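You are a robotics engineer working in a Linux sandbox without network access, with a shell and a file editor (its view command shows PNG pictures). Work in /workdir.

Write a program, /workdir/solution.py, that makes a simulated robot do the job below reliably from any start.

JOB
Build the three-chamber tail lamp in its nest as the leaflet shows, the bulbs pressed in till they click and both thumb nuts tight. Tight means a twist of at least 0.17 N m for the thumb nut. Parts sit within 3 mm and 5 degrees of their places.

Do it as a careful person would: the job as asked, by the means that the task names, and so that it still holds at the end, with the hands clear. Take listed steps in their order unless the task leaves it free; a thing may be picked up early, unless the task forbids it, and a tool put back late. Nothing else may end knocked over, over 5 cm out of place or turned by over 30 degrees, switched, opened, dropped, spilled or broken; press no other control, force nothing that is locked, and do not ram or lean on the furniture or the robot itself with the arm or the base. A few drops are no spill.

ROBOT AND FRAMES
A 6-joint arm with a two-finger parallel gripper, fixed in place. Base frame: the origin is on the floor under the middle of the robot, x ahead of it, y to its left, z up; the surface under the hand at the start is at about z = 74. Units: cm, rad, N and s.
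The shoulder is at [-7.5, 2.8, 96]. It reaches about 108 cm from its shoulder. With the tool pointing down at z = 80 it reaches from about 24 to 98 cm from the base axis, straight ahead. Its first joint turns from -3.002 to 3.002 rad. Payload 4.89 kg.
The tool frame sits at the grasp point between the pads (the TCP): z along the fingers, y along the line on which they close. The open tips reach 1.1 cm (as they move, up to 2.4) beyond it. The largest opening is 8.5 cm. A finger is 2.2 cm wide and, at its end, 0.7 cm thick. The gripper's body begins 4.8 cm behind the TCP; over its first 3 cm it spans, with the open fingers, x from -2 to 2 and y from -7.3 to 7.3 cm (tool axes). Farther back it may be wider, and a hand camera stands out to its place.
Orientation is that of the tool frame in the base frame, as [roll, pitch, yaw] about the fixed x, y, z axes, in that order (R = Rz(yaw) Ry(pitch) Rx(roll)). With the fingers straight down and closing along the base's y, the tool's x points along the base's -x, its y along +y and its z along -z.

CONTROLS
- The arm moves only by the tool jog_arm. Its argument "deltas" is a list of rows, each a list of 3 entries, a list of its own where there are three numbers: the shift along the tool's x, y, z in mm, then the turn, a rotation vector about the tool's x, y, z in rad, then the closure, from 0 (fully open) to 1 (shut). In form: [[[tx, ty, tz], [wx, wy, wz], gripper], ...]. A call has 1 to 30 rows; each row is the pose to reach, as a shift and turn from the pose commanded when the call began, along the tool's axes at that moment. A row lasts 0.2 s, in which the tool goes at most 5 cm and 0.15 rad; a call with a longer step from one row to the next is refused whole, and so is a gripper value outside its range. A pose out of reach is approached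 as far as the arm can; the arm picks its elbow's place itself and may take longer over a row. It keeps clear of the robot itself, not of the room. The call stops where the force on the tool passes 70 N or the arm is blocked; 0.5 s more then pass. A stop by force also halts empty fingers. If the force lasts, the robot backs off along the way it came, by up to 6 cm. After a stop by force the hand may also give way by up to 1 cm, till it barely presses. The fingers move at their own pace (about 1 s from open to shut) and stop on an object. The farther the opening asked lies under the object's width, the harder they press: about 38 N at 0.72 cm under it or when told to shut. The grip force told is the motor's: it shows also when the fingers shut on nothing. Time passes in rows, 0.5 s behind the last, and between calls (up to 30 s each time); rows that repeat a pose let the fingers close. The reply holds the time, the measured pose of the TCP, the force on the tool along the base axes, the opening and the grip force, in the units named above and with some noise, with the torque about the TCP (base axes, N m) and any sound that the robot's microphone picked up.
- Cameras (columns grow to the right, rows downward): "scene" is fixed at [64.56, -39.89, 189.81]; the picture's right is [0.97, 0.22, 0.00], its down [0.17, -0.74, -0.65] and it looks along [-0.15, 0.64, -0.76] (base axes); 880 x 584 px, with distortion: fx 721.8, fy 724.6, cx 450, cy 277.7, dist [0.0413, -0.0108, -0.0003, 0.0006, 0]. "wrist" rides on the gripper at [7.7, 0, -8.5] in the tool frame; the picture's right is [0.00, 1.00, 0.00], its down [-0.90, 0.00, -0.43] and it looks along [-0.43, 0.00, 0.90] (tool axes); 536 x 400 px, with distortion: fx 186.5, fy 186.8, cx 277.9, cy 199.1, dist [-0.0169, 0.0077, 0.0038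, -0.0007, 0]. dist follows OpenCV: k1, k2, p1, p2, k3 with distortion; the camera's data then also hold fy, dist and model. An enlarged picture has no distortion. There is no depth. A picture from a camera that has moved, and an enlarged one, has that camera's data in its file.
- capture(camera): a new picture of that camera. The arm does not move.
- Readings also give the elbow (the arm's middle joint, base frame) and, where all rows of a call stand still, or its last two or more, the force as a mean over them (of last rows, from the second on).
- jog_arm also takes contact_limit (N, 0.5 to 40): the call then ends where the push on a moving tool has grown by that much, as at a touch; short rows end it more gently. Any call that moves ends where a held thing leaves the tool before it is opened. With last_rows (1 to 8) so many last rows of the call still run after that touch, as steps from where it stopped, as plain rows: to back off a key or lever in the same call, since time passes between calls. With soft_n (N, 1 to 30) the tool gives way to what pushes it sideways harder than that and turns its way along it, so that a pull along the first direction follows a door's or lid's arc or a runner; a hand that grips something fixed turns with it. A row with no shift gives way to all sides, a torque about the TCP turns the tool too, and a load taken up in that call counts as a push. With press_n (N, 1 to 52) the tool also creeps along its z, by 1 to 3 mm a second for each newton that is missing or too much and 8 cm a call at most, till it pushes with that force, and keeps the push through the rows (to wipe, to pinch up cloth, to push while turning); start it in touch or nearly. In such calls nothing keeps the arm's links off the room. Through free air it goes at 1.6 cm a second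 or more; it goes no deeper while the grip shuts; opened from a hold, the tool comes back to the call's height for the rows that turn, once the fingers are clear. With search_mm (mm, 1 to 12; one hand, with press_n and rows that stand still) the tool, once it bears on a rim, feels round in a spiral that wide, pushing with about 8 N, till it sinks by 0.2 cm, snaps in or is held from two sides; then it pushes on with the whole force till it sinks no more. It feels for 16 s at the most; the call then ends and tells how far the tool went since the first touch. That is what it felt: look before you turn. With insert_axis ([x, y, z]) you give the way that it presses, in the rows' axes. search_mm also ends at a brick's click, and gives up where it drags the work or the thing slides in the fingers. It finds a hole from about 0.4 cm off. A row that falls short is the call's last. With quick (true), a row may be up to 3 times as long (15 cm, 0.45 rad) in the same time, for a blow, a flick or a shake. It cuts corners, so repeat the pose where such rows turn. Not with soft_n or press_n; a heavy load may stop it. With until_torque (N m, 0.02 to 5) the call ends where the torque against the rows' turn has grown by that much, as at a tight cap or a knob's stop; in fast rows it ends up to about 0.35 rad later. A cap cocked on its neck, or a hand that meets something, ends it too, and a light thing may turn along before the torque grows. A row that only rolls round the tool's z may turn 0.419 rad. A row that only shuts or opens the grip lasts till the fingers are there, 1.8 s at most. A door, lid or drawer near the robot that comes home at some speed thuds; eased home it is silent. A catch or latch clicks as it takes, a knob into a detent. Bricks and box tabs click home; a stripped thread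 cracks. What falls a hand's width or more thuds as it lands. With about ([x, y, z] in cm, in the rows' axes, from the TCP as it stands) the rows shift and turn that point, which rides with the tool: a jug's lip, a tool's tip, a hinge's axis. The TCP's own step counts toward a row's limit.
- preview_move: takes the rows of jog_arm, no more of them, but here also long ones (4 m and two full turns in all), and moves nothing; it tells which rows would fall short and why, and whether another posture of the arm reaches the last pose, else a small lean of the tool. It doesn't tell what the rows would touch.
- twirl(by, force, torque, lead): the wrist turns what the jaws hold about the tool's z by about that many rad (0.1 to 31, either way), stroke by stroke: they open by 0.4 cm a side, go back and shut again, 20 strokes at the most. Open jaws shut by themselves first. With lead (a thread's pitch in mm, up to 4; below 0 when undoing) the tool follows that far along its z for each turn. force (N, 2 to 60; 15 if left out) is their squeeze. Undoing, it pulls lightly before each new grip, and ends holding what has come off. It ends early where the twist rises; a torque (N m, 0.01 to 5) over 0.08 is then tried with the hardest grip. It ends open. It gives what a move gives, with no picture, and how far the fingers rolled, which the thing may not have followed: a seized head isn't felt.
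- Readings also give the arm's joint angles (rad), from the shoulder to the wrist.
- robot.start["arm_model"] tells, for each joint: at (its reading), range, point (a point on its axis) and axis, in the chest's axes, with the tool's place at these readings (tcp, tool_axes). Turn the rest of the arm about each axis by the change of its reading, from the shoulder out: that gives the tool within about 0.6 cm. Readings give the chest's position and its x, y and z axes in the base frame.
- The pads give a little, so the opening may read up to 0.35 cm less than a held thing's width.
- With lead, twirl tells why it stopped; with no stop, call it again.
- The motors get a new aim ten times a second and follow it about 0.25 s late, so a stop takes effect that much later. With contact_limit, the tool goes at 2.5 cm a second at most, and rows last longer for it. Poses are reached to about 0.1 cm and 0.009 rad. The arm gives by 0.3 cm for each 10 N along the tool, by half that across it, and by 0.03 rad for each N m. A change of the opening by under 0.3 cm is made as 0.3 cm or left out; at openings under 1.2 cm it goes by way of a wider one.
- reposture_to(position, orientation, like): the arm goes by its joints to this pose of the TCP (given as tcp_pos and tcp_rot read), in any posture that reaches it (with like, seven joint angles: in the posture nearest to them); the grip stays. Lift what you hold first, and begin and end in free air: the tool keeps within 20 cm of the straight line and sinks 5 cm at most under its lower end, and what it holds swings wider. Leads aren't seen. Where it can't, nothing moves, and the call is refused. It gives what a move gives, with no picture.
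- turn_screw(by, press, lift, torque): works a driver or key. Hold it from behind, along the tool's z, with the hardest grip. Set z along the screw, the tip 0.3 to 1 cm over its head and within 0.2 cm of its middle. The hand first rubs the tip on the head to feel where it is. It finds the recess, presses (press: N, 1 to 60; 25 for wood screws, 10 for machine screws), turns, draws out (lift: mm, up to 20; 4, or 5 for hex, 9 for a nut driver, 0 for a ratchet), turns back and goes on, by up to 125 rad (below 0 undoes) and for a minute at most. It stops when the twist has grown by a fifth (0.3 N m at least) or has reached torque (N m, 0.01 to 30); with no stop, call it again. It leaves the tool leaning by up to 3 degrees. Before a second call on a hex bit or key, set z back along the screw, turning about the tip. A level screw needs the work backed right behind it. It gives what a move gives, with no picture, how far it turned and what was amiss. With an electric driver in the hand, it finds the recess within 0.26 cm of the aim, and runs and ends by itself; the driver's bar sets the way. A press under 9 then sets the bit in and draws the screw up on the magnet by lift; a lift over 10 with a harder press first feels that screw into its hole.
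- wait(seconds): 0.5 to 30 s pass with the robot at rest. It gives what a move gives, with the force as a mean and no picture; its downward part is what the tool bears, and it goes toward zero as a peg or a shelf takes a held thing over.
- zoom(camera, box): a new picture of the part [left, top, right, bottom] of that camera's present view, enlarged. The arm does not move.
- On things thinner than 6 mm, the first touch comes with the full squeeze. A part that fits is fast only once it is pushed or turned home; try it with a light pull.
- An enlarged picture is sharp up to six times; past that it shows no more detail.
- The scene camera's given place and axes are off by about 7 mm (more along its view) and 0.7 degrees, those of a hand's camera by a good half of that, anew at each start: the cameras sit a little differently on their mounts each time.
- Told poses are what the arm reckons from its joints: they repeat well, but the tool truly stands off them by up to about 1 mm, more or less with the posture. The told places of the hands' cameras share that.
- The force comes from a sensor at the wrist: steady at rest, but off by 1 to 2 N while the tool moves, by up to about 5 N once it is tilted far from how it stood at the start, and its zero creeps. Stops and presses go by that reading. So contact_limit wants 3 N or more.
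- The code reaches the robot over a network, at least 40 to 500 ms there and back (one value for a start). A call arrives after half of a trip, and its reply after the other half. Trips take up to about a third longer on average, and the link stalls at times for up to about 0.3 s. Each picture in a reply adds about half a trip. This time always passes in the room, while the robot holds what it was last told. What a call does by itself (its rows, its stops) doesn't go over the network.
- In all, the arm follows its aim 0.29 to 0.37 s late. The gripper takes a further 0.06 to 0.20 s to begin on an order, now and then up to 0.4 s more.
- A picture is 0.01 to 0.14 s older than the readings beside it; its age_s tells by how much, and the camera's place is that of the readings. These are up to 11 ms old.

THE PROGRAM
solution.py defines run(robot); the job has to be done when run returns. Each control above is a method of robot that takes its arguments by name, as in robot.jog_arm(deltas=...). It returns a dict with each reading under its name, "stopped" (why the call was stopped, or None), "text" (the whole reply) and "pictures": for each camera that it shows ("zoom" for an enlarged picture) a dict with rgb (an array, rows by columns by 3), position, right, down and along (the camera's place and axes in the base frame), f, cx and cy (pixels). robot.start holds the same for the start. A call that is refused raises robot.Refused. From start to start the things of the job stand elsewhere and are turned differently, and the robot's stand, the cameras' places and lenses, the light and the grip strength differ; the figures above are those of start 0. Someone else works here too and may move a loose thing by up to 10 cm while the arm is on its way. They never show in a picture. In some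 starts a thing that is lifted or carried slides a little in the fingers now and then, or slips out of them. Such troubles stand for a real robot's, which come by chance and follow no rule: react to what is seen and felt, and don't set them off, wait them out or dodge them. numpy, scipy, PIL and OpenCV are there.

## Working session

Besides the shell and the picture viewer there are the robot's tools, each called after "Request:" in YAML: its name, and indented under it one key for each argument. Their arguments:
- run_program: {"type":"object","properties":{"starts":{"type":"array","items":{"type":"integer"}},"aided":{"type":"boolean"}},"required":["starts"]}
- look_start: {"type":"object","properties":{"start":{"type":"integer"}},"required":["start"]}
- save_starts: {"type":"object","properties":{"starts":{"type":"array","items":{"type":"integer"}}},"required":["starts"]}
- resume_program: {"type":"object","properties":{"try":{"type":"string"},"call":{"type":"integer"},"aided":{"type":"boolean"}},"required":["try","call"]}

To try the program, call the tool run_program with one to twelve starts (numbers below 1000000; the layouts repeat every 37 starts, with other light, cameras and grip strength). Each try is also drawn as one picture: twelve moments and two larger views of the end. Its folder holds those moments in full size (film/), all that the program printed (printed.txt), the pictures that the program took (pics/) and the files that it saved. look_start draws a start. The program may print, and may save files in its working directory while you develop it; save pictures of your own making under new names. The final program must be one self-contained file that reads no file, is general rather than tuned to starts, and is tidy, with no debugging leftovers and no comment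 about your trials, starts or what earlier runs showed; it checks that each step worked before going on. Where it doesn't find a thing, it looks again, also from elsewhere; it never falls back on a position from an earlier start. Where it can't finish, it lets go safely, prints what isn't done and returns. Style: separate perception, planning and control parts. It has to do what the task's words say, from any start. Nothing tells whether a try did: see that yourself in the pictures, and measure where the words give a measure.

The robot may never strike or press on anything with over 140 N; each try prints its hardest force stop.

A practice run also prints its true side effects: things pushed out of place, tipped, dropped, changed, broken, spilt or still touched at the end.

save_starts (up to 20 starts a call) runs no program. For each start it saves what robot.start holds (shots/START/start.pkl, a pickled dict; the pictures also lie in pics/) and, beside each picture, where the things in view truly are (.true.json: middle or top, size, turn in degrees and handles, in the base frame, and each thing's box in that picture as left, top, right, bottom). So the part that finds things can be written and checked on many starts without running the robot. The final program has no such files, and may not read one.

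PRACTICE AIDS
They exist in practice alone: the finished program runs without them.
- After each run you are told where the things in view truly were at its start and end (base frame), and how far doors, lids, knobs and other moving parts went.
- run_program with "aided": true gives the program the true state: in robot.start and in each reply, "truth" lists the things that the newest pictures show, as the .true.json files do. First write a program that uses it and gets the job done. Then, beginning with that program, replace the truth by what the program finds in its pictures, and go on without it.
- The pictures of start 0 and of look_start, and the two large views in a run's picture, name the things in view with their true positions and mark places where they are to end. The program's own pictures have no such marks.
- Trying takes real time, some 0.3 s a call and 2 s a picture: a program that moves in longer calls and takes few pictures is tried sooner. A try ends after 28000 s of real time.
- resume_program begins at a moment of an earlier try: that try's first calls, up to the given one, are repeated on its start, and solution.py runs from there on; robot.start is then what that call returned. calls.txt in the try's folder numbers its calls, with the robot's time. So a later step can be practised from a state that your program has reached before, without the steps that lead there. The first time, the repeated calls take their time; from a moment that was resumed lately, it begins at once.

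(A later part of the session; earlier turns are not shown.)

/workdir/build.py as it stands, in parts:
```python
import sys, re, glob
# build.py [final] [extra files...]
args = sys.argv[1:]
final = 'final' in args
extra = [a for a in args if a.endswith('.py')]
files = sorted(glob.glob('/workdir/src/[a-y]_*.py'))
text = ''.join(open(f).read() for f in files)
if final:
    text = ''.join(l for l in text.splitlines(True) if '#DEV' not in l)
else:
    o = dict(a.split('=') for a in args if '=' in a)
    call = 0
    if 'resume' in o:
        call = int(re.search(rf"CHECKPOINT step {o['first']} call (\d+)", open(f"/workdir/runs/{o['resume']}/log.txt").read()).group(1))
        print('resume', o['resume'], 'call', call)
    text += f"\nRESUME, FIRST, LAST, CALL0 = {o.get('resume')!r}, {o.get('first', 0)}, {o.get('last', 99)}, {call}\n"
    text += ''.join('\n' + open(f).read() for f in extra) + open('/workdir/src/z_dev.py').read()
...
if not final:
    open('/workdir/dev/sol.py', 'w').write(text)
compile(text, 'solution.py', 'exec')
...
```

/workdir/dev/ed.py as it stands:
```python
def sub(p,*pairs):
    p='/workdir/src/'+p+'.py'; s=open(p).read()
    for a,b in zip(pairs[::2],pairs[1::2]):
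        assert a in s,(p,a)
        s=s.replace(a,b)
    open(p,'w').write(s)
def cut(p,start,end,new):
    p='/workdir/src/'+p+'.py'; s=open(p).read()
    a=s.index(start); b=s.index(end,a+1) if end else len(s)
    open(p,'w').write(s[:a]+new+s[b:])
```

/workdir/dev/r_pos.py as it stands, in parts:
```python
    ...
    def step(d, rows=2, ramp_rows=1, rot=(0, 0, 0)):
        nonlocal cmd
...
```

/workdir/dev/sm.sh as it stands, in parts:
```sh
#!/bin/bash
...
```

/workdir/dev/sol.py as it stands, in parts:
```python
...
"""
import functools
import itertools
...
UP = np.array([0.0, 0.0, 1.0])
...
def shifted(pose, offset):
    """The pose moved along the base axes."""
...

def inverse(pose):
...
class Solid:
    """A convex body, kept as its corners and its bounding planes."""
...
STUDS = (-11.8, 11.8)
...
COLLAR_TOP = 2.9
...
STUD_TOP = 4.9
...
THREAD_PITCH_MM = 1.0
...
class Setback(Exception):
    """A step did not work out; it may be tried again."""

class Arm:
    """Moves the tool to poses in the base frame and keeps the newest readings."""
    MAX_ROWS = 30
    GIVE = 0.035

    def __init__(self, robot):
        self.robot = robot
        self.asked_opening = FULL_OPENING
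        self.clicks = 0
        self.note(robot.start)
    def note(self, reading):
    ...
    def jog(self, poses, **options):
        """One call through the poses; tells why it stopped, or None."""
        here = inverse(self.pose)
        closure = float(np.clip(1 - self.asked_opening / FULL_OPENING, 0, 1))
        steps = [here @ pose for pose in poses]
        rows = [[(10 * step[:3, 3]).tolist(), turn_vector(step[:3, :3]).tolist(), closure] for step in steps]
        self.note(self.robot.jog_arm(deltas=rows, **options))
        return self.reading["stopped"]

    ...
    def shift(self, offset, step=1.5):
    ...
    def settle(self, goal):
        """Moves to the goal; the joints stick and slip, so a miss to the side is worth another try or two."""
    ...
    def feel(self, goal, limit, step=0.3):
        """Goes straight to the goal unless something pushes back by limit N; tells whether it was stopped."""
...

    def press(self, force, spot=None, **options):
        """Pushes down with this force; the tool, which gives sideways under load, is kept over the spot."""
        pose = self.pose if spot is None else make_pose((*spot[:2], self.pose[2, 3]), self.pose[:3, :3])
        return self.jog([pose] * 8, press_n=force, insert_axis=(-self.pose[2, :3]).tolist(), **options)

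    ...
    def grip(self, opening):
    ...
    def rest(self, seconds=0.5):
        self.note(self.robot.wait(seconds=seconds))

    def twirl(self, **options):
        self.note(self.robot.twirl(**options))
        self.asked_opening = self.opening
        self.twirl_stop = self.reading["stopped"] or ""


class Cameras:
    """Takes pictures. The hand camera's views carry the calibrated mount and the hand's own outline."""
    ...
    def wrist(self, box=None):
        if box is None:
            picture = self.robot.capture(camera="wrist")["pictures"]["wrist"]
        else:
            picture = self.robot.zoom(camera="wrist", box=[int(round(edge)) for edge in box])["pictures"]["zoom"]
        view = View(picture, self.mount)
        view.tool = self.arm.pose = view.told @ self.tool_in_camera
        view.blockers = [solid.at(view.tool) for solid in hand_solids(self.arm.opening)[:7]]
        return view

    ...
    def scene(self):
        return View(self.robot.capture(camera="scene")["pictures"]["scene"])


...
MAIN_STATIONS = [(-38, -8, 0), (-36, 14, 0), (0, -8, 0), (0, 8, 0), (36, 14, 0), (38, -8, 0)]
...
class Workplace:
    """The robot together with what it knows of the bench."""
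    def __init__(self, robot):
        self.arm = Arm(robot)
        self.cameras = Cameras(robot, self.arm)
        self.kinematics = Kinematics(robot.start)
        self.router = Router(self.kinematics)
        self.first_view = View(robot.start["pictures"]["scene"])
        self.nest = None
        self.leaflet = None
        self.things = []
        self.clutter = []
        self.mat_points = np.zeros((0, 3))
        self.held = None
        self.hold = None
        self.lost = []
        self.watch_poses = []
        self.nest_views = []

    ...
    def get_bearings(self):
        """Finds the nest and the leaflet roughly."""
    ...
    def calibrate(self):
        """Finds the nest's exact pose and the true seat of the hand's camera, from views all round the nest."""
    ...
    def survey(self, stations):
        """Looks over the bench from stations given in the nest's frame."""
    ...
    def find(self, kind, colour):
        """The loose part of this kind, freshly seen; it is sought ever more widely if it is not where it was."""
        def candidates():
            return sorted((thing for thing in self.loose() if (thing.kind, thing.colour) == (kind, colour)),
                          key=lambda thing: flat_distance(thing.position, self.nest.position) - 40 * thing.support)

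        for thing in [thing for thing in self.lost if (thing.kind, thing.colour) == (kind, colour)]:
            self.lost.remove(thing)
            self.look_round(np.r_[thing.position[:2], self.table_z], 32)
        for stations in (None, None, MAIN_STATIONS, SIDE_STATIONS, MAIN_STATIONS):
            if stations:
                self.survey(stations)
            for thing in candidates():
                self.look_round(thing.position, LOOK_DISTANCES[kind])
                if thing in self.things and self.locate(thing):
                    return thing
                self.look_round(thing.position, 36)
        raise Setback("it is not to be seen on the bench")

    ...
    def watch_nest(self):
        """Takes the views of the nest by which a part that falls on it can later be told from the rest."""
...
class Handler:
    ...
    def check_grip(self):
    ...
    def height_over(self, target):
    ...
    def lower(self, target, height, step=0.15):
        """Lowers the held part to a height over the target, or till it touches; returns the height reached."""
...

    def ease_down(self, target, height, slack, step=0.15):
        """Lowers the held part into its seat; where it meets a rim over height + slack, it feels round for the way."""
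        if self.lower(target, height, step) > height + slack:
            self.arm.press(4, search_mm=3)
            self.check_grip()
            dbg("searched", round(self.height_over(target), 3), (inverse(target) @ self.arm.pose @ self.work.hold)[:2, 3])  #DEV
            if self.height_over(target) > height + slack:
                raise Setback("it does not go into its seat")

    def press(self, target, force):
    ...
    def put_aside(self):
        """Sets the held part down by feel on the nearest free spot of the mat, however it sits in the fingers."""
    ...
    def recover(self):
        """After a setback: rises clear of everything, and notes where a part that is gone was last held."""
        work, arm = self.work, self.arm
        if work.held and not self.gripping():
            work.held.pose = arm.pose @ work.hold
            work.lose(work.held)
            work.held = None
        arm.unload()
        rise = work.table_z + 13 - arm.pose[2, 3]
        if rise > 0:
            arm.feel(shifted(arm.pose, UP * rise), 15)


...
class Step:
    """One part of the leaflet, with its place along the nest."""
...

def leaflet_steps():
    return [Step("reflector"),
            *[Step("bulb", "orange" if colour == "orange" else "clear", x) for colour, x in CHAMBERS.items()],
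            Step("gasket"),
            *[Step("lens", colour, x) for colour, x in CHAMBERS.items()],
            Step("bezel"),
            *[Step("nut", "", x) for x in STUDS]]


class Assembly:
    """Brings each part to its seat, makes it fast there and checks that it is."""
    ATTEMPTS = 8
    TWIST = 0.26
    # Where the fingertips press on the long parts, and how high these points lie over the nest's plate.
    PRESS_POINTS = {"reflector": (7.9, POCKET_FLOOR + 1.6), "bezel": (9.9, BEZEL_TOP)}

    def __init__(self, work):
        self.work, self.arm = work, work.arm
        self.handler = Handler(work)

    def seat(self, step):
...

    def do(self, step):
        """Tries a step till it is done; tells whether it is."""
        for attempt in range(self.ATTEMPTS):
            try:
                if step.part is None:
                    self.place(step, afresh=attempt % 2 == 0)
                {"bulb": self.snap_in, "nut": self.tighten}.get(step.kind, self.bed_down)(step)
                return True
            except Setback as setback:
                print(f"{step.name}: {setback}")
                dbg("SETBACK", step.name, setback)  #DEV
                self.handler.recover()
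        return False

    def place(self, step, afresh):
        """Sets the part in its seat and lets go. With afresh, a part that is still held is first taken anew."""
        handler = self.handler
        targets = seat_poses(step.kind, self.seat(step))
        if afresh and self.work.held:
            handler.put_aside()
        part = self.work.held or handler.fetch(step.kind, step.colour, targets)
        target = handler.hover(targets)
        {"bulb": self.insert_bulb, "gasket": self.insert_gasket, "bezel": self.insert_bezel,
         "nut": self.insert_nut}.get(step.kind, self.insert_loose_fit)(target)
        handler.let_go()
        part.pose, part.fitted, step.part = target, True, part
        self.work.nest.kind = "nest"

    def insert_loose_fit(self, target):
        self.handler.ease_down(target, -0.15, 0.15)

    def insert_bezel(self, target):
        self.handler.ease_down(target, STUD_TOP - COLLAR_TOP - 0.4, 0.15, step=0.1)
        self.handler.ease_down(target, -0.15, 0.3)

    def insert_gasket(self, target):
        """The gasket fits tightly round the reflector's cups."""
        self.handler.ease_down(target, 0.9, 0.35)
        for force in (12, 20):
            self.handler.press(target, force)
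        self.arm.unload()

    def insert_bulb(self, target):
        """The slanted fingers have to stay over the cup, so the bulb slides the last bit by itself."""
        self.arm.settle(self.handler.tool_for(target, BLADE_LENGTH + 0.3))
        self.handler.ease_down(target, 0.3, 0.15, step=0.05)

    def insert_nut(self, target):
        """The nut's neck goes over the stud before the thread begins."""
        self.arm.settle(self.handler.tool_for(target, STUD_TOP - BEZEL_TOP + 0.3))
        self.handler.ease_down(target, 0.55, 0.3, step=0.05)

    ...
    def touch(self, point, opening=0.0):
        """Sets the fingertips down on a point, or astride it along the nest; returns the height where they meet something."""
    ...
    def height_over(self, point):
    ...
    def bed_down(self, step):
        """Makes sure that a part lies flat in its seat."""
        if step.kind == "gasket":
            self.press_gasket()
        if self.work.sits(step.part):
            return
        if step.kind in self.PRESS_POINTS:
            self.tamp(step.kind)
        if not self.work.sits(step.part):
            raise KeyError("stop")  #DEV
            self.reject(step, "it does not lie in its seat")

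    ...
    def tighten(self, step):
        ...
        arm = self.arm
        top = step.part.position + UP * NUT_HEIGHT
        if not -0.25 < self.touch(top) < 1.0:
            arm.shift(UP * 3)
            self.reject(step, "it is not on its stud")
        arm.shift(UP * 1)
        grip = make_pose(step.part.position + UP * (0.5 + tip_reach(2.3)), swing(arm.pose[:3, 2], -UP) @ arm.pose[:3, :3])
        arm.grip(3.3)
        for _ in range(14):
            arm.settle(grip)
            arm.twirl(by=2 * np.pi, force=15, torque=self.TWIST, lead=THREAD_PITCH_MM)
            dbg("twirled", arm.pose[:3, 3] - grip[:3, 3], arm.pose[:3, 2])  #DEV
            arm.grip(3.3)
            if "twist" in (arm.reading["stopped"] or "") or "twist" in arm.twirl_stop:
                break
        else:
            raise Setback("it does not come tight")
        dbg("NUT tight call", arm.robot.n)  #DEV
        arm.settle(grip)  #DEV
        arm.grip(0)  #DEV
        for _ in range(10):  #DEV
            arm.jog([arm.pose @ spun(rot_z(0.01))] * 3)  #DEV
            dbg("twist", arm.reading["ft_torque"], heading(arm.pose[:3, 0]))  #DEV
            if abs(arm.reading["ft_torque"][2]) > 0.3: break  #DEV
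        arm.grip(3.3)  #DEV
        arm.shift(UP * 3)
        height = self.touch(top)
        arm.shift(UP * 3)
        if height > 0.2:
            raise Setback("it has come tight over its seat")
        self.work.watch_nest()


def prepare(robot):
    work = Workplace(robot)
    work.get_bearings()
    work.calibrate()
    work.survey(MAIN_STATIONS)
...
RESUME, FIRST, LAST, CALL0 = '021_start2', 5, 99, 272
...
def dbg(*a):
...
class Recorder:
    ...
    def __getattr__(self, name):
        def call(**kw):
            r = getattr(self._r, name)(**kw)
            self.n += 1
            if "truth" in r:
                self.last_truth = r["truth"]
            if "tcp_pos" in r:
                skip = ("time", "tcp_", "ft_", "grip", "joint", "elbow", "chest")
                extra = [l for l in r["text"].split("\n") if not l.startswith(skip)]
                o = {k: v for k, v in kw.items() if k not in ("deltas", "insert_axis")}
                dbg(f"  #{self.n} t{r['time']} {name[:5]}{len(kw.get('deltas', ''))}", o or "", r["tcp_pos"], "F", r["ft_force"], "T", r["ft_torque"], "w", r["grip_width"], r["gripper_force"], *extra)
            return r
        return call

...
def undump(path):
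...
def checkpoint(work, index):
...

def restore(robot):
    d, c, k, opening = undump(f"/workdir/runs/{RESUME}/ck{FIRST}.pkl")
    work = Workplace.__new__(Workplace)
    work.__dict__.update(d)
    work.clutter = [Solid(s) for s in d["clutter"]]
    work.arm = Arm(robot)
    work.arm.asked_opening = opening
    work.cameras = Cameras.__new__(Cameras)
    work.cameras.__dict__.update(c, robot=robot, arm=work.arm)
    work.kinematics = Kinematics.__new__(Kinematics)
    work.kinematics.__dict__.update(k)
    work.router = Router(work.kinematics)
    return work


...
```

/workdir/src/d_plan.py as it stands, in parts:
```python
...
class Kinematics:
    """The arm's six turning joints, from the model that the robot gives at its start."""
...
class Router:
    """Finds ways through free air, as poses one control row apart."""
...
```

```bash
cd /workdir && cat > /tmp/e1.py <<'EOF'
import sys; sys.path.insert(0,'/workdir/dev')
from ed import *
cut('g_handle', '    def ease_down', '    def press', '''    def ease_down(self, target, height, enough, step=0.15):
        """Lowers the held part into its seat; where it meets a rim over the height enough, it feels round for the way."""
        if self.lower(target, height, step) > enough:
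            self.arm.press(4, search_mm=3)
            self.check_grip()
            dbg("searched", round(self.height_over(target), 3), (inverse(target) @ self.arm.pose @ self.work.hold)[:2, 3])  #DEV
            if self.height_over(target) > enough:
                raise Setback("it does not go into its seat")

''')
sub('h_build', "ease_down(target, -0.15, 0.15)", "ease_down(target, -0.15, 0.18)",
 "ease_down(target, STUD_TOP - COLLAR_TOP - 0.4, 0.15, step=0.1)", "ease_down(target, 1.6, 1.75, step=0.1)",
 "ease_down(target, -0.15, 0.3)", "ease_down(target, -0.15, 0.18)",
 "ease_down(target, 0.9, 0.35)", "ease_down(target, 0.9, 1.35)",
 "ease_down(target, 0.3, 0.15, step=0.05)", "ease_down(target, 0.3, 0.45, step=0.05)",
 "ease_down(target, 0.55, 0.3, step=0.05)", "ease_down(target, 0.55, 0.85, step=0.05)",
 '''    def insert_bezel(self, target):
''', '''    def insert_bezel(self, target):
        """The bezel goes over the lenses first, then over the studs."""
''',
 "TWIST = 0.26", "TWIST = 0.25",
 '''            raise KeyError("stop")  #DEV\n''', '',
 '''def leaflet_steps():
    return [''', '''def leaflet_steps():
    """The steps in their order; the first nut is tried once more after the second."""
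    nuts = [Step("nut", "", x) for x in STUDS]
    return [''',
 '''            *[Step("nut", "", x) for x in STUDS]]''', '''            *nuts, nuts[0]]''')
cut('h_build', '    def do(self, step)', '    def place', '''    def persist(self, name, action):
        """Tries an action till it works."""
        for attempt in range(self.ATTEMPTS):
            try:
                if attempt:
                    self.handler.recover()
                return action(attempt)
            except Setback as setback:
                print(f"{name}: {setback}")
                dbg("SETBACK", name, setback)  #DEV
        raise Impasse(f"{name}: every try has failed")

    def prepare(self):
        self.persist("finding the nest", lambda attempt: self.work.get_bearings())
        self.persist("measuring the nest", lambda attempt: self.work.calibrate())
        self.persist("looking over the bench", lambda attempt: self.work.survey(MAIN_STATIONS))
        self.persist("looking at the nest", lambda attempt: self.work.watch_nest())

    def do(self, step):
        def attempt_step(attempt):
            if step.part is None:
                self.place(step, afresh=attempt % 2 == 0)
            {"bulb": self.snap_in, "nut": self.tighten}.get(step.kind, self.bed_down)(step)

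        self.persist(step.name, attempt_step)

    def withdraw(self):
        """Sets down whatever is still held and takes the hand clear of the work."""
        def attempt_withdrawal(attempt):
            self.handler.recover()
            if self.work.held:
                self.handler.put_aside()
            self.handler.rise(25)

        self.persist("clearing the hand", attempt_withdrawal)

''')
cut('h_build', '        for _ in range(14):', None, '''        for _ in range(14):
            arm.settle(grip)
            tight = arm.twirl(by=2 * np.pi, force=15, torque=self.TWIST, lead=THREAD_PITCH_MM)
            arm.grip(3.3)
            if tight:
                break
        else:
            raise Setback("it does not come tight")
        arm.shift(UP * 3)
        height = self.touch(top)
        arm.shift(UP * 3)
        if height > 0.2:
            raise Setback("it has come tight over its seat")
        self.work.watch_nest()


def run(robot):
    job = Assembly(Workplace(robot))
    steps = leaflet_steps()
    try:
        job.prepare()
        while steps:
            job.do(steps[0])
            steps.pop(0)
    except Impasse as impasse:
        print(f"Stopped at {impasse}. Not done: {', '.join(dict.fromkeys(step.name for step in steps))}.")
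    with contextlib.suppress(Impasse):
        job.withdraw()
''')
sub('a_base', "import functools", "import contextlib\nimport functools")
cut('g_handle', "        rise = work.table_z + 13", None, '''        self.rise(13)

    def rise(self, height):
        """Takes the tool straight up to this height over the bench, if it is lower."""
        rise = self.work.table_z + height - self.arm.pose[2, 3]
        if rise > 0:
            self.arm.feel(shifted(self.arm.pose, UP * rise), 15)


''')
sub('e_ctl', '''class Arm:
''', '''class Impasse(Exception):
    """The job cannot go on."""


def ask(robot, control, **arguments):
    try:
        return getattr(robot, control)(**arguments)
    except robot.Refused as refusal:
        raise Setback(f"the robot refused: {refusal}") from refusal


class Arm:
''', "self.robot.jog_arm(deltas=rows, **options)", 'ask(self.robot, "jog_arm", deltas=rows, **options)',
 "self.robot.wait(seconds=seconds)", 'ask(self.robot, "wait", seconds=seconds)',
 '''        self.note(self.robot.twirl(**options))
        self.asked_opening = self.opening
        self.twirl_stop = self.reading["stopped"] or ""
''', '''        """Turns what stands between the jaws; tells whether the twist has risen to the torque."""
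        self.note(ask(self.robot, "twirl", **options))
        self.asked_opening = self.opening
        return "twist" in (self.reading["stopped"] or "")
''', 'self.robot.capture(camera="wrist")', 'ask(self.robot, "capture", camera="wrist")',
 'self.robot.zoom(camera="wrist", box=[int(round(edge)) for edge in box])', 'ask(self.robot, "zoom", camera="wrist", box=np.rint(box).astype(int).tolist())',
 'self.robot.capture(camera="scene")', 'ask(self.robot, "capture", camera="scene")')
sub('f_job', '''        raise Setback("it is not to be seen on the bench")''', '''        raise Impasse(f"{colour} {kind}: it is not to be seen on the bench".strip())''', "        self.watch_poses = []\n", "")
cut('z_dev', 'def restore(robot)', None, '''def restore(work, robot):
    d, c, k, opening = undump(f"/workdir/runs/{RESUME}/ck{FIRST}.pkl")
    work.__dict__.update(d)
    work.clutter = [Solid(s) for s in d["clutter"]]
    work.arm = Arm(robot)
    work.arm.asked_opening = opening
    work.cameras = Cameras.__new__(Cameras)
    work.cameras.__dict__.update(c, robot=robot, arm=work.arm)
    work.kinematics = Kinematics.__new__(Kinematics)
    work.kinematics.__dict__.update(k)
    work.router = Router(work.kinematics)


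if RESUME:
    Workplace.__init__ = restore
    Assembly.prepare = lambda self: None
_steps, _do, _withdraw, _index = leaflet_steps, Assembly.do, Assembly.withdraw, [FIRST]
leaflet_steps = lambda: _steps()[FIRST:LAST + 1]


def _do2(self, step):
    checkpoint(self.work, _index[0])
    _do(self, step)
    _index[0] += 1


def _withdraw2(self):
    checkpoint(self.work, _index[0] if _index[0] > min(LAST, 11) else 99)
    _withdraw(self)
    self.work.cameras.scene()


Assembly.do, Assembly.withdraw = _do2, _withdraw2
_run = run


def run(robot):
    try:
        _run(Recorder(robot))
    except Exception:
        dbg(_tb.format_exc())
        raise
''')
sub('z_dev', '''                self.last_truth = r["truth"]
''', '''                self.last_truth = r["truth"]
                for t in r["truth"] if isinstance(r["truth"], list) else []:
                    if "middle" in t:
                        seen = self.truth.setdefault(t["name"], [])
                        if not any(np.abs(np.subtract(m, t["middle"])).max() < 0.25 for m in seen):
                            seen.append(t["middle"])
                            dbg("   TRUTH", t["name"], t["middle"], t.get("size"), [v for k, v in t.items() if k.startswith("turn")])
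''')
EOF
python3 /tmp/e1.py; python3 build.py; cat shots/1/pics/*wrist.true.json | head -c 700; cat src/d_plan.py
```

```text
2149 lines
{"time_s": 0.0, "things": [{"name": "triple reflector", "centre": [51.5, 39.7, 74.8], "size": [16.4, 4.4, 1.6], "yaw": -36.0, "tilt": 0, "foot_top_z": [74.0, 75.6], "box": [208, 203, 248, 254]}, {"name": "lamp gasket", "centre": [41.4, 73.7, 75.6], "size": [26.0, 5.6, 0.4], "yaw": 48.0, "tilt": 0, "foot_top_z": [75.4, 75.8], "box": [321, 151, 408, 238]}, {"name": "lamp bezel", "centre": [77.6, 31.1, 75.8], "size": [26.0, 5.6, 0.8], "yaw": 46.0, "tilt": 0, "foot_top_z": [75.4, 76.2], "box": [195, 293, 243, 327]}, {"name": "orange lens", "centre": [79.6, 10.7, 75.8], "size": [5.1, 5.0, 3.6], "yaw": -28.0, "tilt": 0, "foot_top_z": [74.0, 77.6]}, {"name": "red lens", "centre": [96.4, 32.6, 75.8]# ======================================================================================
# Planning: kinematics, clearance and routes
# ======================================================================================

class Kinematics:
    """The arm's six turning joints, from the model that the robot gives at its start."""
    ELBOW_BEND = 0.3
    LIMIT_MARGIN = 0.06

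    def __init__(self, start):
        model = start["arm_model"]
        self.moving = [i for i, axis in enumerate(model["axis"]) if np.linalg.norm(axis) > 0.5]
        self.home = np.array(model["at"])[self.moving]
        self.points = np.array(model["point"])[self.moving] + start["chest position"]
        self.axes = unit(np.array(model["axis"])[self.moving])
        self.limits = np.array(model["range"])[self.moving] + [self.LIMIT_MARGIN, -self.LIMIT_MARGIN]
        self.limits[2, 0] = self.ELBOW_BEND
        self.tool = make_pose(start["tcp_pos"], Rotation.from_euler("xyz", start["tcp_rot"]).as_matrix())

    def forward(self, joints):
        """For rows of joint angles: the tool's poses, and each joint's point and axis."""
        motion = np.tile(np.eye(4), (len(joints), 1, 1))
        points, axes = [], []
        for point, axis, angles in zip(self.points, self.axes, (joints - self.home).T):
            points.append(motion[:, :3, :3] @ point + motion[:, :3, 3])
            axes.append(motion[:, :3, :3] @ axis)
            step = np.tile(np.eye(4), (len(joints), 1, 1))
            step[:, :3, :3] = turn(angles[:, None] * axis)
            step[:, :3, 3] = point - step[:, :3, :3] @ point
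            motion = motion @ step
        return motion @ self.tool, np.stack(points, 1), np.stack(axes, 1)

    def solve(self, poses, seeds=None):
        """Joint angles for the poses in the arm's posture of the start, and which are within range."""
        poses = np.array(poses)
        if seeds is None:
            seeds = np.tile(self.home, (len(poses), 1))
            offsets = poses[:, :3, 3] - self.points[0]
            seeds[:, 0] += wrap(np.arctan2(offsets[:, 1], offsets[:, 0]) - heading(self.tool[:3, 3] - self.points[0]))
            left = turn_vector(self.forward(seeds)[0][:, :3, :3].transpose(0, 2, 1) @ poses[:, :3, :3])
            seeds[:, 5] += left[:, 2]
        joints = np.array(seeds)
        for _ in range(30):
            reached, points, axes = self.forward(joints)
            error = np.c_[poses[:, :3, 3] - reached[:, :3, 3],
                          30 * turn_vector(poses[:, :3, :3] @ reached[:, :3, :3].transpose(0, 2, 1))]
            if np.abs(error).max() < 0.01:
                break
            rates = np.concatenate([np.cross(axes, reached[:, None, :3, 3] - points), 30 * axes], 2)
            step = np.linalg.solve(rates @ rates.transpose(0, 2, 1) + 0.5 * np.eye(6), rates @ error[..., None])[..., 0]
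            joints += step / np.maximum(1, np.abs(step).max(1, keepdims=True) / 0.4)
            joints[:, 2] = np.maximum(joints[:, 2], 0.1)
        joints[:, 5] = wrap(joints[:, 5])
        within = ((joints > self.limits[:, 0]) & (joints < self.limits[:, 1])).all(1)
        return joints, within & (np.abs(error).max(1) < 0.05) & (np.abs(np.sin(joints[:, 4])) > 0.35)

    def reaches(self, poses):
        return self.solve(poses)[1]

    def outward(self, point):
        """The level direction from the arm's first axis to the point."""
        return level(heading(point - self.points[0]))


def surface_points(solid, spacing):
    points = []
    for a, b, c in solid.corners[ConvexHull(solid.corners).simplices]:
        count = int(np.ceil(max(np.linalg.norm(b - a), np.linalg.norm(c - a), np.linalg.norm(c - b)) / spacing))
        shares = np.array([(i, j) for i in range(count + 1) for j in range(count + 1 - i)]) / count
        points.append(a + shares @ np.array([b - a, c - a]))
    points = np.vstack([solid.corners] + points)
    return points[np.unique(np.round(points / spacing * 1.5), axis=0, return_index=True)[1]]


class Clearance:
    """Tells how much room the hand, and what it holds, has among the obstacles."""
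    SPACINGS = (0.4, 0.6, 1.0) * 2 + (1.3,) * 4
    MARGINS = (0.0, 0.03, 0.25) * 2 + (0.5,) * 4
    WRIST_RADIUS = 7.0
    hands = {}

    def __init__(self, obstacles, floor=TABLE_Z):
        self.obstacles, self.floor = obstacles, floor

    @classmethod
    def hand(cls, opening):
        """Points on the hand, each with the margin that it needs."""
        key = round(opening, 1)
        if key not in cls.hands:
            clouds = [surface_points(solid, spacing) for solid, spacing in zip(hand_solids(key), cls.SPACINGS)]
            margins = np.repeat(cls.MARGINS, [len(cloud) for cloud in clouds])
            cls.hands[key] = np.vstack([np.c_[np.vstack(clouds), margins], (0, 0, -24, cls.WRIST_RADIUS)])
        return cls.hands[key]

    def of_points(self, points, margins=0.0, enough=3.0):
        margins = np.broadcast_to(margins, len(points))
        room = min(enough, (points[:, 2] - margins).min() - self.floor)
        for solid in self.obstacles:
            near = np.linalg.norm(points - solid.middle, axis=1) - margins < solid.radius + room
            if near.any():
                room = min(room, (solid.distance(points[near]) - margins[near]).min())
        return room

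    def of_hand(self, poses, opening, load=None):
        """The least room over the poses; load is a cloud of points in the tool's frame."""
        cloud = self.hand(opening)
        if load is not None:
            cloud = np.vstack([cloud, np.c_[load, np.zeros(len(load))]])
        return min(self.of_points(carry(pose, cloud[:, :3]), cloud[:, 3]) for pose in poses)


def straight(start, end, count):
    """count poses on the straight way from start (left out) to end."""
    rotation = turn_vector(start[:3, :3].T @ end[:3, :3])
    return [make_pose(start[:3, 3] + (end[:3, 3] - start[:3, 3]) * share, start[:3, :3] @ turn(rotation * share))
            for share in np.arange(1, count + 1) / count]


class Router:
    """Finds ways through free air, as poses one control row apart."""
    STEP, TURN_STEP = 3.5, 0.135
    LOOSE_THING_HEIGHT = 4.6

    def __init__(self, kinematics):
        self.kinematics = kinematics

    def leg(self, start, end):
        """A straight move that starts and ends gently; the tool turns as its joints allow. None if out of reach."""
        ends, within = self.kinematics.solve([start, end])
        if not within[1]:
            return None
        shift = end[:3, 3] - start[:3, 3]
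        shares = np.linspace(0, 1, 41)
        for_turn = self.kinematics.forward(ends[0] + shares[:, None] * (ends[1] - ends[0]))[0][:, :3, :3]
        rate = np.linalg.norm(turn_vector(for_turn[:-1].transpose(0, 2, 1) @ for_turn[1:]), axis=1).max() * 40
        count = int(np.ceil(max(np.linalg.norm(shift) / self.STEP, rate / self.TURN_STEP, 0.5))) + 1
        speeds = np.r_[0.5, np.ones(count - 2), 0.5]
        shares = np.cumsum(speeds) / speeds.sum()
        seeds = ends[0] + shares[:, None] * (ends[1] - ends[0])
        poses = self.kinematics.forward(seeds)[0]
        poses[:, :3, 3] = start[:3, 3] + shares[:, None] * shift
        poses[-1] = end
        joints, within = self.kinematics.solve(poses, seeds)
        within |= shares < 0.3
        return list(poses) if within.all() and np.abs(joints - seeds)[:, 5].max() < 1 else None

    def route(self, start, goal, clearance, opening, load=None):
        """The lowest clear way: up, across and down, if need be by a point nearer to the arm's foot."""
        ends = clearance.of_hand([start], opening, load), clearance.of_hand([goal], opening, load)
        far = flat_distance(start[:3, 3], goal[:3, 3]) > 8
        cruise = Clearance(clearance.obstacles, clearance.floor + (self.LOOSE_THING_HEIGHT if far else 0))
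        low = min(start[2, 3], goal[2, 3])
        for inward, rise in itertools.product((0, 12, 25), (0, 1.5, 3, 5, 8, 12, 18, 28)):
            first, last = (shifted(pose, UP * max(0, low + rise - pose[2, 3])) for pose in (start, goal))
            stations = [first, last]
            if inward:
                halfway = self.kinematics.forward(self.kinematics.solve(stations)[0].mean(0)[None])[0][0]
                middle = (first[:3, 3] + last[:3, 3]) / 2
                stations.insert(1, make_pose(middle - inward * self.kinematics.outward(middle), halfway[:3, :3]))
            legs = [(start, first, clearance, ends[0] - 0.1), (last, goal, clearance, ends[1] - 0.1)]
            legs[1:1] = [(a, b, cruise, 0.8) for a, b in zip(stations, stations[1:])]
            way = []
            for a, b, checker, needed in legs:
                if np.allclose(a, b):
                    continue
                poses = self.leg(a, b)
                if poses is None or checker.of_hand(poses, opening, load) < min(needed, 0.8):
                    break
                way += poses + [b]
            else:
                return way or [goal]
        return None


def hand_down(facing, lean=0.0, roll=0.0):
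    """The tool's axes with its camera looking towards facing; lean swings the fingers that way too."""
    return rot_z(facing) @ rot_y(-lean) @ rot_x(roll) @ np.diag([-1.0, 1.0, -1.0])


def viewpoint(point, distance, facing, slant, row_angle=0.3):
    """The tool's pose that sets the camera at this distance from the point, slant off the vertical.

    The point then shows row_angle over the picture's middle, clear of the fingers.
    """
    axes = hand_down(facing, slant + row_angle - angle_between(CAMERA_IN_TOOL[:3, 2], UP))
    eye = point + distance * (np.cos(slant) * UP - np.sin(slant) * level(facing))
    return make_pose(eye - axes @ CAMERA_IN_TOOL[:3, 3], axes)
```

```bash
cd /workdir && python3 - <<'EOF'
import sys; sys.path.insert(0,'/workdir/dev')
from ed import *
sub('z_dev', 'if "middle" in t:', 'if "centre" in t:', 'np.subtract(m, t["middle"])', 'np.subtract(m, t["centre"])', 'seen.append(t["middle"])', 'seen.append(t["centre"])',
 '''t["middle"], t.get("size"), [v for k, v in t.items() if k.startswith("turn")])''', '''t["centre"], "yaw", t.get("yaw"), "tilt", t.get("tilt"))''')
EOF
python3 build.py
```

```text
2149 lines
```

Request:
run_program:
  starts: [0,1,3,4,5,6]
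  aided: true

```text
start 0: the program ran to its end; ended at 694 s after 336 calls; force stops 0; side effects: none; picture: runs/024_start0/film.png
truly, at the start (base frame, cm): triple reflector middle [25.4, 60.1, 74.8], turned 36.0 degrees; lamp gasket middle [24.3, 76.6, 75.6], turned 49.0 degrees; lamp bezel middle [60.6, 34.6, 75.8], turned 48.0 degrees; orange lens middle [68.2, 22.3, 75.8], turned -57.0 degrees; red lens middle [74.7, 13.7, 75.8], turned 30.0 degrees; white lens middle [76.1, 34.8, 75.8], turned -4.0 degrees; orange wedge bulb middle [38.3, 70.0, 75.0], turned -113.0 degrees; clear wedge bulb middle [34.8, 67.8, 75.0], turned -140.0 degrees; clear wedge bulb middle [13.9, 94.2, 75.0], turned -173.0 degrees; thumb nut middle [82.1, 52.3, 74.8], turned 0.0 degrees; thumb nut middle [75.7, 44.5, 74.8], turned 40.0 degrees; yellow parts rest middle [24.3, 76.6, 74.7], turned -41.0 degrees; bulb rack middle [18.0, 83.8, 75.0], turned -45.0 degrees
truly, at the end (base frame, cm): triple reflector middle [45.3, 52.3, 77.7], turned -45.0 degrees; lamp gasket middle [29.8, 70.1, 75.0], turned 21.0 degrees; lamp bezel middle [60.6, 34.6, 75.8], turned 48.0 degrees; orange lens middle [68.2, 22.3, 75.8], turned -57.0 degrees; red lens middle [74.7, 13.7, 75.8], turned 30.0 degrees; white lens middle [76.1, 34.8, 75.8], turned -4.0 degrees; orange wedge bulb middle [41.0, 56.6, 78.7], turned 135.0 degrees; clear wedge bulb middle [45.2, 52.3, 78.7], turned -45.0 degrees; clear wedge bulb middle [49.5, 48.1, 78.7], turned -45.0 degrees; thumb nut middle [82.1, 52.3, 74.8], turned 0.0 degrees; thumb nut middle [75.7, 44.5, 74.8], turned 40.0 degrees; yellow parts rest middle [24.3, 76.6, 74.7], turned -41.0 degrees; bulb rack middle [18.0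, 83.8, 75.0], turned -45.0 degrees; lamp housing middle [45.2, 52.3, 77.5], turned -45.0 degrees; leaflet middle [65.5, 76.4, 87.3], turned -39.0 degrees
gasket at +0 cm: the move was stopped: stopped in row 9: the held thing left the tool; the commanded pose is now the measured one
gasket at +0 cm: the fingers closed on nothing
gasket at +0 cm: the fingers closed on nothing
gasket at +0 cm: the fingers closed on nothing
gasket at +0 cm: the fingers closed on nothing
gasket at +0 cm: the fingers closed on nothing
gasket at +0 cm: the fingers closed on nothing
gasket at +0 cm: the fingers closed on nothing
Stopped at gasket at +0 cm: every try has failed. Not done: gasket at +0 cm, orange lens at -6 cm, red lens at +0 cm, white lens at +6 cm, bezel at +0 cm, nut at -12 cm, nut at +12 cm.

start 1: the program ran to its end; ended at 1270 s after 515 calls; force stops 0; side effects: none; picture: runs/024_start1/film.png
truly, at the start (base frame, cm): triple reflector middle [51.5, 39.7, 74.8], turned -36.0 degrees; lamp gasket middle [41.4, 73.7, 75.6], turned 48.0 degrees; lamp bezel middle [77.6, 31.1, 75.8], turned 46.0 degrees; orange lens middle [79.6, 10.7, 75.8], turned -28.0 degrees; red lens middle [96.4, 32.6, 75.8], turned -66.0 degrees; white lens middle [96.4, 16.3, 75.8], turned 58.0 degrees; orange wedge bulb middle [26.1, 78.4, 75.0], turned 26.0 degrees; clear wedge bulb middle [47.9, 60.6, 75.0], turned 109.0 degrees; clear wedge bulb middle [41.8, 65.1, 75.0], turned 174.0 degrees; thumb nut middle [84.5, 27.0, 74.8], turned -77.0 degrees; thumb nut middle [81.5, 19.1, 74.8], turned 56.0 degrees; yellow parts rest middle [41.4, 73.7, 74.7], turned -42.0 degrees; bulb rack middle [35.7, 80.3, 75.0], turned -45.0 degrees; lamp housing middle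 [62.9, 48.8, 77.5], turned -45.0 degrees
truly, at the end (base frame, cm): lamp gasket middle [62.9, 48.9, 77.4], turned -45.0 degrees; lamp bezel middle [62.8, 48.9, 78.3], turned -45.0 degrees; orange lens middle [58.6, 53.1, 79.4], turned 18.0 degrees; red lens middle [62.9, 48.9, 79.4], turned 23.0 degrees; white lens middle [67.2, 44.7, 79.4], turned 37.0 degrees; thumb nut middle [54.5, 57.2, 79.6], turned -79.0 degrees; thumb nut middle [71.3, 40.5, 79.6], turned 73.0 degrees; lamp housing middle [62.9, 48.8, 77.5], turned -45.0 degrees; blue parts rest middle [77.6, 31.1, 74.7], turned -44.0 degrees; leaflet middle [87.1, 63.4, 87.3], turned -38.0 degrees
red lens at +0 cm: it is no longer where it was seen

start 3: the program ran to its end; ended at 589 s after 322 calls; force stops 0; side effects: none; picture: runs/024_start3/film.png
truly, at the start (base frame, cm): triple reflector middle [49.5, -29.3, 74.8], turned -35.0 degrees; lamp gasket middle [69.1, -29.5, 75.6], turned -45.0 degrees; lamp bezel middle [28.3, -68.6, 75.8], turned -45.0 degrees; orange lens middle [39.4, -88.7, 75.8], turned 76.0 degrees; red lens middle [16.5, -86.1, 75.8], turned 27.0 degrees; white lens middle [11.1, -64.5, 75.8], turned 177.0 degrees; orange wedge bulb middle [88.7, -32.0, 75.0], turned -104.0 degrees; clear wedge bulb middle [57.5, -54.0, 75.0], turned -4.0 degrees; clear wedge bulb middle [59.4, -40.6, 75.0], turned -83.0 degrees; thumb nut middle [1.1, -74.7, 74.8], turned 157.0 degrees; thumb nut middle [33.2, -44.6, 74.8], turned 56.0 degrees; lamp housing middle [45.3, -52.3, 77.5], turned -135.0 degrees
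truly, at the end (base frame, cm): triple reflector middle [45.3, -52.4, 77.7], turned -135.0 degrees; lamp gasket middle [45.3, -52.5, 78.0], turned -135.0 degrees; lamp bezel middle [28.3, -68.6, 75.8], turned -45.0 degrees; orange lens middle [39.4, -88.7, 75.8], turned 76.0 degrees; red lens middle [16.5, -86.1, 75.8], turned 27.0 degrees; white lens middle [11.1, -64.5, 75.8], turned 177.0 degrees; orange wedge bulb middle [49.5, -48.1, 78.7], turned -134.0 degrees; clear wedge bulb middle [45.3, -52.4, 78.7], turned 45.0 degrees; clear wedge bulb middle [41.0, -56.6, 78.7], turned 45.0 degrees; thumb nut middle [1.1, -74.7, 74.8], turned 157.0 degrees; thumb nut middle [33.2, -44.6, 74.8], turned 56.0 degrees; blue parts rest middle [28.3, -68.6, 74.7], turned -135.0 degrees; lamp housing middle [45.3, -52.4, 77.5], turned -135.0 degrees
gasket at +0 cm: it does not lie in its seat
Stopped at gasket: it is not to be seen on the bench. Not done: gasket at +0 cm, orange lens at -6 cm, red lens at +0 cm, white lens at +6 cm, bezel at +0 cm, nut at -12 cm, nut at +12 cm.

start 4: the program ran to its end; ended at 1417 s after 533 calls; force stops 0; side effects: none; picture: runs/024_start4/film.png
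truly, at the start (base frame, cm): triple reflector middle [45.8, 50.3, 74.8], turned 108.0 degrees; lamp gasket middle [27.1, 78.0, 75.6], turned 34.0 degrees; lamp bezel middle [70.0, 44.4, 75.8], turned 47.0 degrees; orange lens middle [62.0, 67.7, 75.8], turned 113.0 degrees; red lens middle [69.4, 23.3, 75.8], turned 124.0 degrees; white lens middle [76.4, 33.3, 75.8], turned -4.0 degrees; orange wedge bulb middle [43.5, 93.6, 75.0], turned 64.0 degrees; clear wedge bulb middle [34.2, 65.3, 75.0], turned 17.0 degrees; clear wedge bulb middle [37.2, 74.1, 75.0], turned 112.0 degrees; thumb nut middle [86.2, 46.0, 74.8], turned 64.0 degrees; thumb nut middle [82.7, 39.8, 74.8], turned -77.0 degrees; yellow parts rest middle [27.1, 78.0, 74.7], turned -56.0 degrees; lamp housing middle [52.3, 59.4, 77.5], turned -45.0 degrees; bulb rack middle [25.1, 90.9, 75.0], turned -45.0 degrees
truly, at the end (base frame, cm): lamp gasket middle [52.4, 59.5, 77.4], turned -45.0 degrees; lamp bezel middle [52.3, 59.5, 78.3], turned -45.0 degrees; orange lens middle [48.1, 63.7, 79.4], turned 117.0 degrees; red lens middle [52.3, 59.4, 79.4], turned 112.0 degrees; white lens middle [56.6, 55.2, 79.4], turned -20.0 degrees; thumb nut middle [60.7, 51.1, 79.6], turned 126.0 degrees; thumb nut middle [43.9, 67.7, 79.6], turned -39.0 degrees; lamp housing middle [52.3, 59.4, 77.5], turned -45.0 degrees; blue parts rest middle [70.0, 44.4, 74.7], turned -43.0 degrees; leaflet middle [79.8, 71.0, 87.3], turned -46.0 degrees
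nut at -12 cm: the fingers closed on nothing

start 5: the program ran to its end; ended at 282 s after 169 calls; force stops 0; side effects: none; picture: runs/024_start5/film.png
truly, at the start (base frame, cm): triple reflector middle [30.1, 49.9, 74.8], turned 105.0 degrees; lamp gasket middle [20.7, 67.0, 75.6], turned 72.0 degrees; lamp bezel middle [56.6, 27.5, 75.8], turned 73.0 degrees; orange lens middle [65.3, 46.8, 75.8], turned -72.0 degrees; red lens middle [79.7, 29.4, 75.8], turned 40.0 degrees; white lens middle [46.8, 38.4, 75.8], turned 73.0 degrees; orange wedge bulb middle [5.0, 79.3, 75.3], turned 115.0 degrees; clear wedge bulb middle [30.4, 89.0, 75.0], turned -178.0 degrees; clear wedge bulb middle [44.2, 66.2, 75.0], turned -170.0 degrees; thumb nut middle [72.8, 15.4, 74.8], turned -53.0 degrees; thumb nut middle [68.6, 11.8, 74.8], turned -16.0 degrees; lamp housing middle [45.3, 52.3, 77.5], turned -45.0 degrees; blue parts rest middle [56.6, 27.5, 74.7], turned -17.0 degrees
truly, at the end (base frame, cm): triple reflector middle [45.2, 52.2, 77.7], turned -45.0 degrees; lamp gasket middle [20.7, 67.0, 75.6], turned 72.0 degrees; lamp bezel middle [56.6, 27.5, 75.8], turned 73.0 degrees; orange lens middle [65.3, 46.8, 75.8], turned -72.0 degrees; red lens middle [79.7, 29.4, 75.8], turned 40.0 degrees; white lens middle [46.8, 38.4, 75.8], turned 73.0 degrees; orange wedge bulb middle [5.0, 79.3, 75.3], turned 115.0 degrees; clear wedge bulb middle [30.4, 89.0, 75.0], turned -178.0 degrees; thumb nut middle [72.8, 15.4, 74.8], turned -53.0 degrees; thumb nut middle [68.6, 11.8, 74.8], turned -16.0 degrees; bulb rack middle [12.6, 79.5, 75.0], turned -61.0 degrees; yellow parts rest middle [20.7, 67.0, 74.7], turned -18.0 degrees
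Stopped at orange bulb: it is not to be seen on the bench. Not done: orange bulb at -6 cm, clear bulb at +0 cm, clear bulb at +6 cm, gasket at +0 cm, orange lens at -6 cm, red lens at +0 cm, white lens at +6 cm, bezel at +0 cm, nut at -12 cm, nut at +12 cm.

start 6: the program ran to its end; ended at 1371 s after 523 calls; force stops 0; side effects: none; picture: runs/024_start6/film.png
truly, at the start (base frame, cm): triple reflector middle [33.4, 44.6, 74.8], turned 17.0 degrees; lamp gasket middle [19.8, 67.9, 75.6], turned 37.0 degrees; lamp bezel middle [59.0, 29.7, 75.8], turned 45.0 degrees; orange lens middle [67.9, 48.4, 75.8], turned -96.0 degrees; red lens middle [55.6, 58.6, 75.8], turned 74.0 degrees; white lens middle [75.2, 31.3, 75.8], turned -9.0 degrees; orange wedge bulb middle [21.4, 82.6, 75.0], turned -170.0 degrees; clear wedge bulb middle [42.9, 64.3, 75.0], turned 61.0 degrees; clear wedge bulb middle [29.3, 60.1, 75.0], turned -82.0 degrees; thumb nut middle [73.1, 15.0, 74.8], turned 167.0 degrees; thumb nut middle [70.6, 24.0, 74.8], turned 56.0 degrees; blue parts rest middle [59.0, 29.7, 74.7], turned -45.0 degrees; lamp housing middle [48.8, 48.8, 77.5], turned -45.0 degrees
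truly, at the end (base frame, cm): lamp gasket middle [48.8, 48.9, 77.4], turned -45.0 degrees; lamp bezel middle [48.8, 48.8, 78.3], turned -45.0 degrees; orange lens middle [44.5, 53.1, 79.4], turned -82.0 degrees; red lens middle [48.8, 48.8, 79.4], turned 31.0 degrees; white lens middle [53.0, 44.6, 79.4], turned -25.0 degrees; thumb nut middle [57.2, 40.5, 79.6], turned -168.0 degrees; thumb nut middle [40.4, 57.2, 79.6], turned 66.0 degrees; lamp housing middle [48.8, 48.8, 77.5], turned -45.0 degrees; blue parts rest middle [59.0, 29.7, 74.7], turned -45.0 degrees; leaflet middle [68.2, 72.6, 87.3], turned -39.0 degrees
reflector at +0 cm: it is no longer where it was seen
```

```bash
cd /workdir; dev/sm.sh 024_start0 024_start1 024_start3 024_start4 024_start5 024_start6 | sed 's/twirl 0.1[0-9] the twist at the wrist/TIGHT/g' | cut -c1-330
```

```text
== 024_start0

 0@38 | L 0.09 | sits[ 0.01 -0.00 0.08] 0.79 0.13 | 
 1@65 | park | L 0.00 | L 0.55 | searched 0.14 [0.14 0.13] | T 0.09 | p12:0.06 | p22:0.04 | p32:-0.06 | 
 2@129 | park | L -0.00 | L 0.49 | searched 0.06 [0.06 0.12] | T 0.07 | p12:0.05 | p22:0.03 | p32:-0.07 | 
 3@191 | L 0.27 | T 0.07 | p12:0.05 | p22:0.00 | p32:-0.05 | 
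 4@234 | SETBACK gasket at +0 cm the move was stopped: stopped in row 9: the held thing left the tool; the commanded pose is now the measured one | SETBACK gasket at +0 cm the fingers closed on nothing | SETBACK gasket at +0 cm the fingers closed on nothing | SETBACK gasket at +0 cm the fingers closed on nothing | SETBACK gasket
 99@333 | 
== 024_start1

 0@38 | L 0.11 | sits[-0.08 -0.10 0.08] 0.85 0.15 | 
 1@65 | park | L 0.00 | in hand orange bulb 0.85 SLID | L 0.79 | searched 0.12 [-0.09 0.10] | T 0.10 | p12:0.07 | p22:0.00 | p32:-0.06 | 
 2@127 | L 0.30 | T 0.10 | p12:0.06 | p22:-0.02 | 
 3@168 | in hand clear bulb 0.85 SLID | L 0.78 | searched 0.10 [-0.05 0.16] | T 0.09 | p12:0.05 | p22:-0.04 | 
 4@208 | L 1.21 | p12:0.69 | p20:0.01 | T 0.03 | p15:-0.01 | sits[-0.05 0.02 -0.00] 0.82 0.11 | 
 5@247 | L 0.03 | sits[ 0.04 -0.00 0.02] 0.9 0.09 | 
 6@271 | SETBACK red lens at +0 cm it is no longer where it was seen | L 0.01 | sits[-0.10 -0.13 0.03 ] 0.86 0.14 | 
 7@309 | L 0.03 | sits[-0.02 -0.00 0.05] 0.79 0.12 | 
 8@333 | L 2.71 | searched 0.01 [ 0.24 -0.02] | L 0.01 | sits[-0.01 0.03 -0.01] 0.73 0.15 | 
 9@361 | in hand nut 0.91 SLID | L 0.58 | T 0.59 | twirl 5.93 the twist at the wrist | T 0.00 | 
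 10@424 | L 0.55 | T 0.61 | twirl 0.01 the twist at the wrist | T 0.00 | 
 11@491 | T -0.02 | twirl 0.0 the twist at the wrist | T 0.00 | 
 12@513 | 
== 024_start3

 0@38 | L 0.04 | sits[0.08 0.04 0.09] 0.78 0.14 | 
 1@64 | park | L -0.01 | L 0.68 | searched 0.05 [-0.20 -0.08] | T 0.13 | p12:0.09 | p22:0.05 | p32:-0.06 | 
 2@123 | L 0.41 | T 0.12 | p12:0.08 | p22:0.07 | p32:-0.05 | 
 3@163 | L 0.42 | T 0.12 | p12:0.08 | p22:0.05 | p32:-0.05 | 
 4@207 | L 1.19 | p12:1.01 | p20:0.61 | T 0.69 | p15:0.64 | p25:0.62 | p35:0.60 | p45:0.57 | p52:0.57 | sits[0.04 0.13 0.06] 0.49 0.17 | sits[0.02 0.12 0.04] 0.5 0.17 | SETBACK gasket at +0 cm it does not lie in its seat | 
 99@320 | 
== 024_start4

 0@38 | L 0.27 | searched -0.01 [ 0.09 -0.16] | sits[ 0.08 -0.14 0.09] 0.73 0.17 | 
 1@66 | in hand orange bulb 0.84 SLID | park | L 0.02 | L 0.75 | searched 0.11 [-0.06 0.16] | T 0.13 | p12:0.09 | p22:0.03 | p32:-0.05 | 
 2@128 | in hand clear bulb 0.83 SLID | L 0.35 | T 0.10 | p12:0.06 | p22:-0.06 | 
 3@170 | L 0.32 | T 0.12 | p12:0.09 | p22:0.03 | p32:-0.03 | 
 4@212 | L 1.17 | p12:0.70 | p20:0.65 | T 0.47 | p15:0.01 | sits[-0.03 0.02 -0.05] 0.66 0.07 | 
 5@247 | in hand orange lens 0.85 SLID | L -0.00 | sits[0.01 0.06 0.04] 0.74 0.1 | 
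 6@274 | in hand red lens 0.78 SLID | L -0.04 | sits[-0.02 -0.03 0.07] 0.74 0.16 | 
 7@301 | in hand white lens 0.89 SLID | L -0.00 | sits[-0.00 0.06 0.07] 0.74 0.15 | 
 8@325 | L 1.58 | L -0.00 | sits[-0.05 0.09 -0.10] 0.65 0.19 | 
 9@352 | SETBACK nut at -12 cm the fingers closed on nothing | L 1.05 | searched 0.58 [-0.08 -0.13] | T 0.61 | TIGHT | T 0.00 | 
 10@434 | L 0.60 | T 0.60 | twirl 0.01 the twist at the wrist | T 0.01 | 
 11@504 | T 0.01 | twirl 0.01 the twist at the wrist | T 0.01 | 
 12@531 | 
== 024_start5

 0@38 | L 0.05 | sits[ 0.07 -0.13 0.06] 0.71 0.19 | 
 1@65 | 
 99@168 | 
== 024_start6

 0@38 | SETBACK reflector at +0 cm it is no longer where it was seen | in hand reflector 0.78 SLID | L 0.03 | sits[0.04 0.00 0.04] 0.63 0.1 | 
 1@76 | L 0.31 | T 0.14 | p12:0.07 | p22:-0.02 | 
 2@114 | park | L 0.00 | L 0.54 | searched 0.02 [-0.33 0.01] | T 0.14 | p12:0.10 | p22:0.07 | p32:-0.02 | 
 3@182 | L 0.27 | T 0.14 | p12:0.10 | p22:-0.02 | 
 4@218 | L 1.22 | p12:1.09 | p20:0.19 | T 0.23 | p15:0.07 | sits[-0.01 -0.06 -0.02] 0.72 0.1 | 
 5@253 | L 0.72 | searched 0.02 [0.23 0.08] | sits[0.17 0.19 0.04] 0.74 0.19 | 
 6@278 | in hand red lens 0.84 SLID | L -0.03 | sits[-0.06 0.00 0.00] 0.77 0.07 | 
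 7@303 | in hand white lens 0.89 SLID | L 0.02 | sits[-0.03 -0.02 0.04] 0.74 0.14 | 
 8@327 | in hand bezel 0.86 SLID | L 2.58 | searched 0.04 [0.09 0.01] | L 0.05 | sits[ 0.01 -0.00 -0.09] 0.71 0.12 | 
 9@353 | L 1.11 | searched 0.58 [ 0.01 -0.05] | T 0.63 | TIGHT | T 0.04 | 
 10@421 | in hand nut 0.85 SLID | L 0.53 | T 0.65 | twirl 0.01 the twist at the wrist | T 0.03 | 
 11@496 | T 0.03 | TIGHT | T 0.03 | 
 12@521 | 
```

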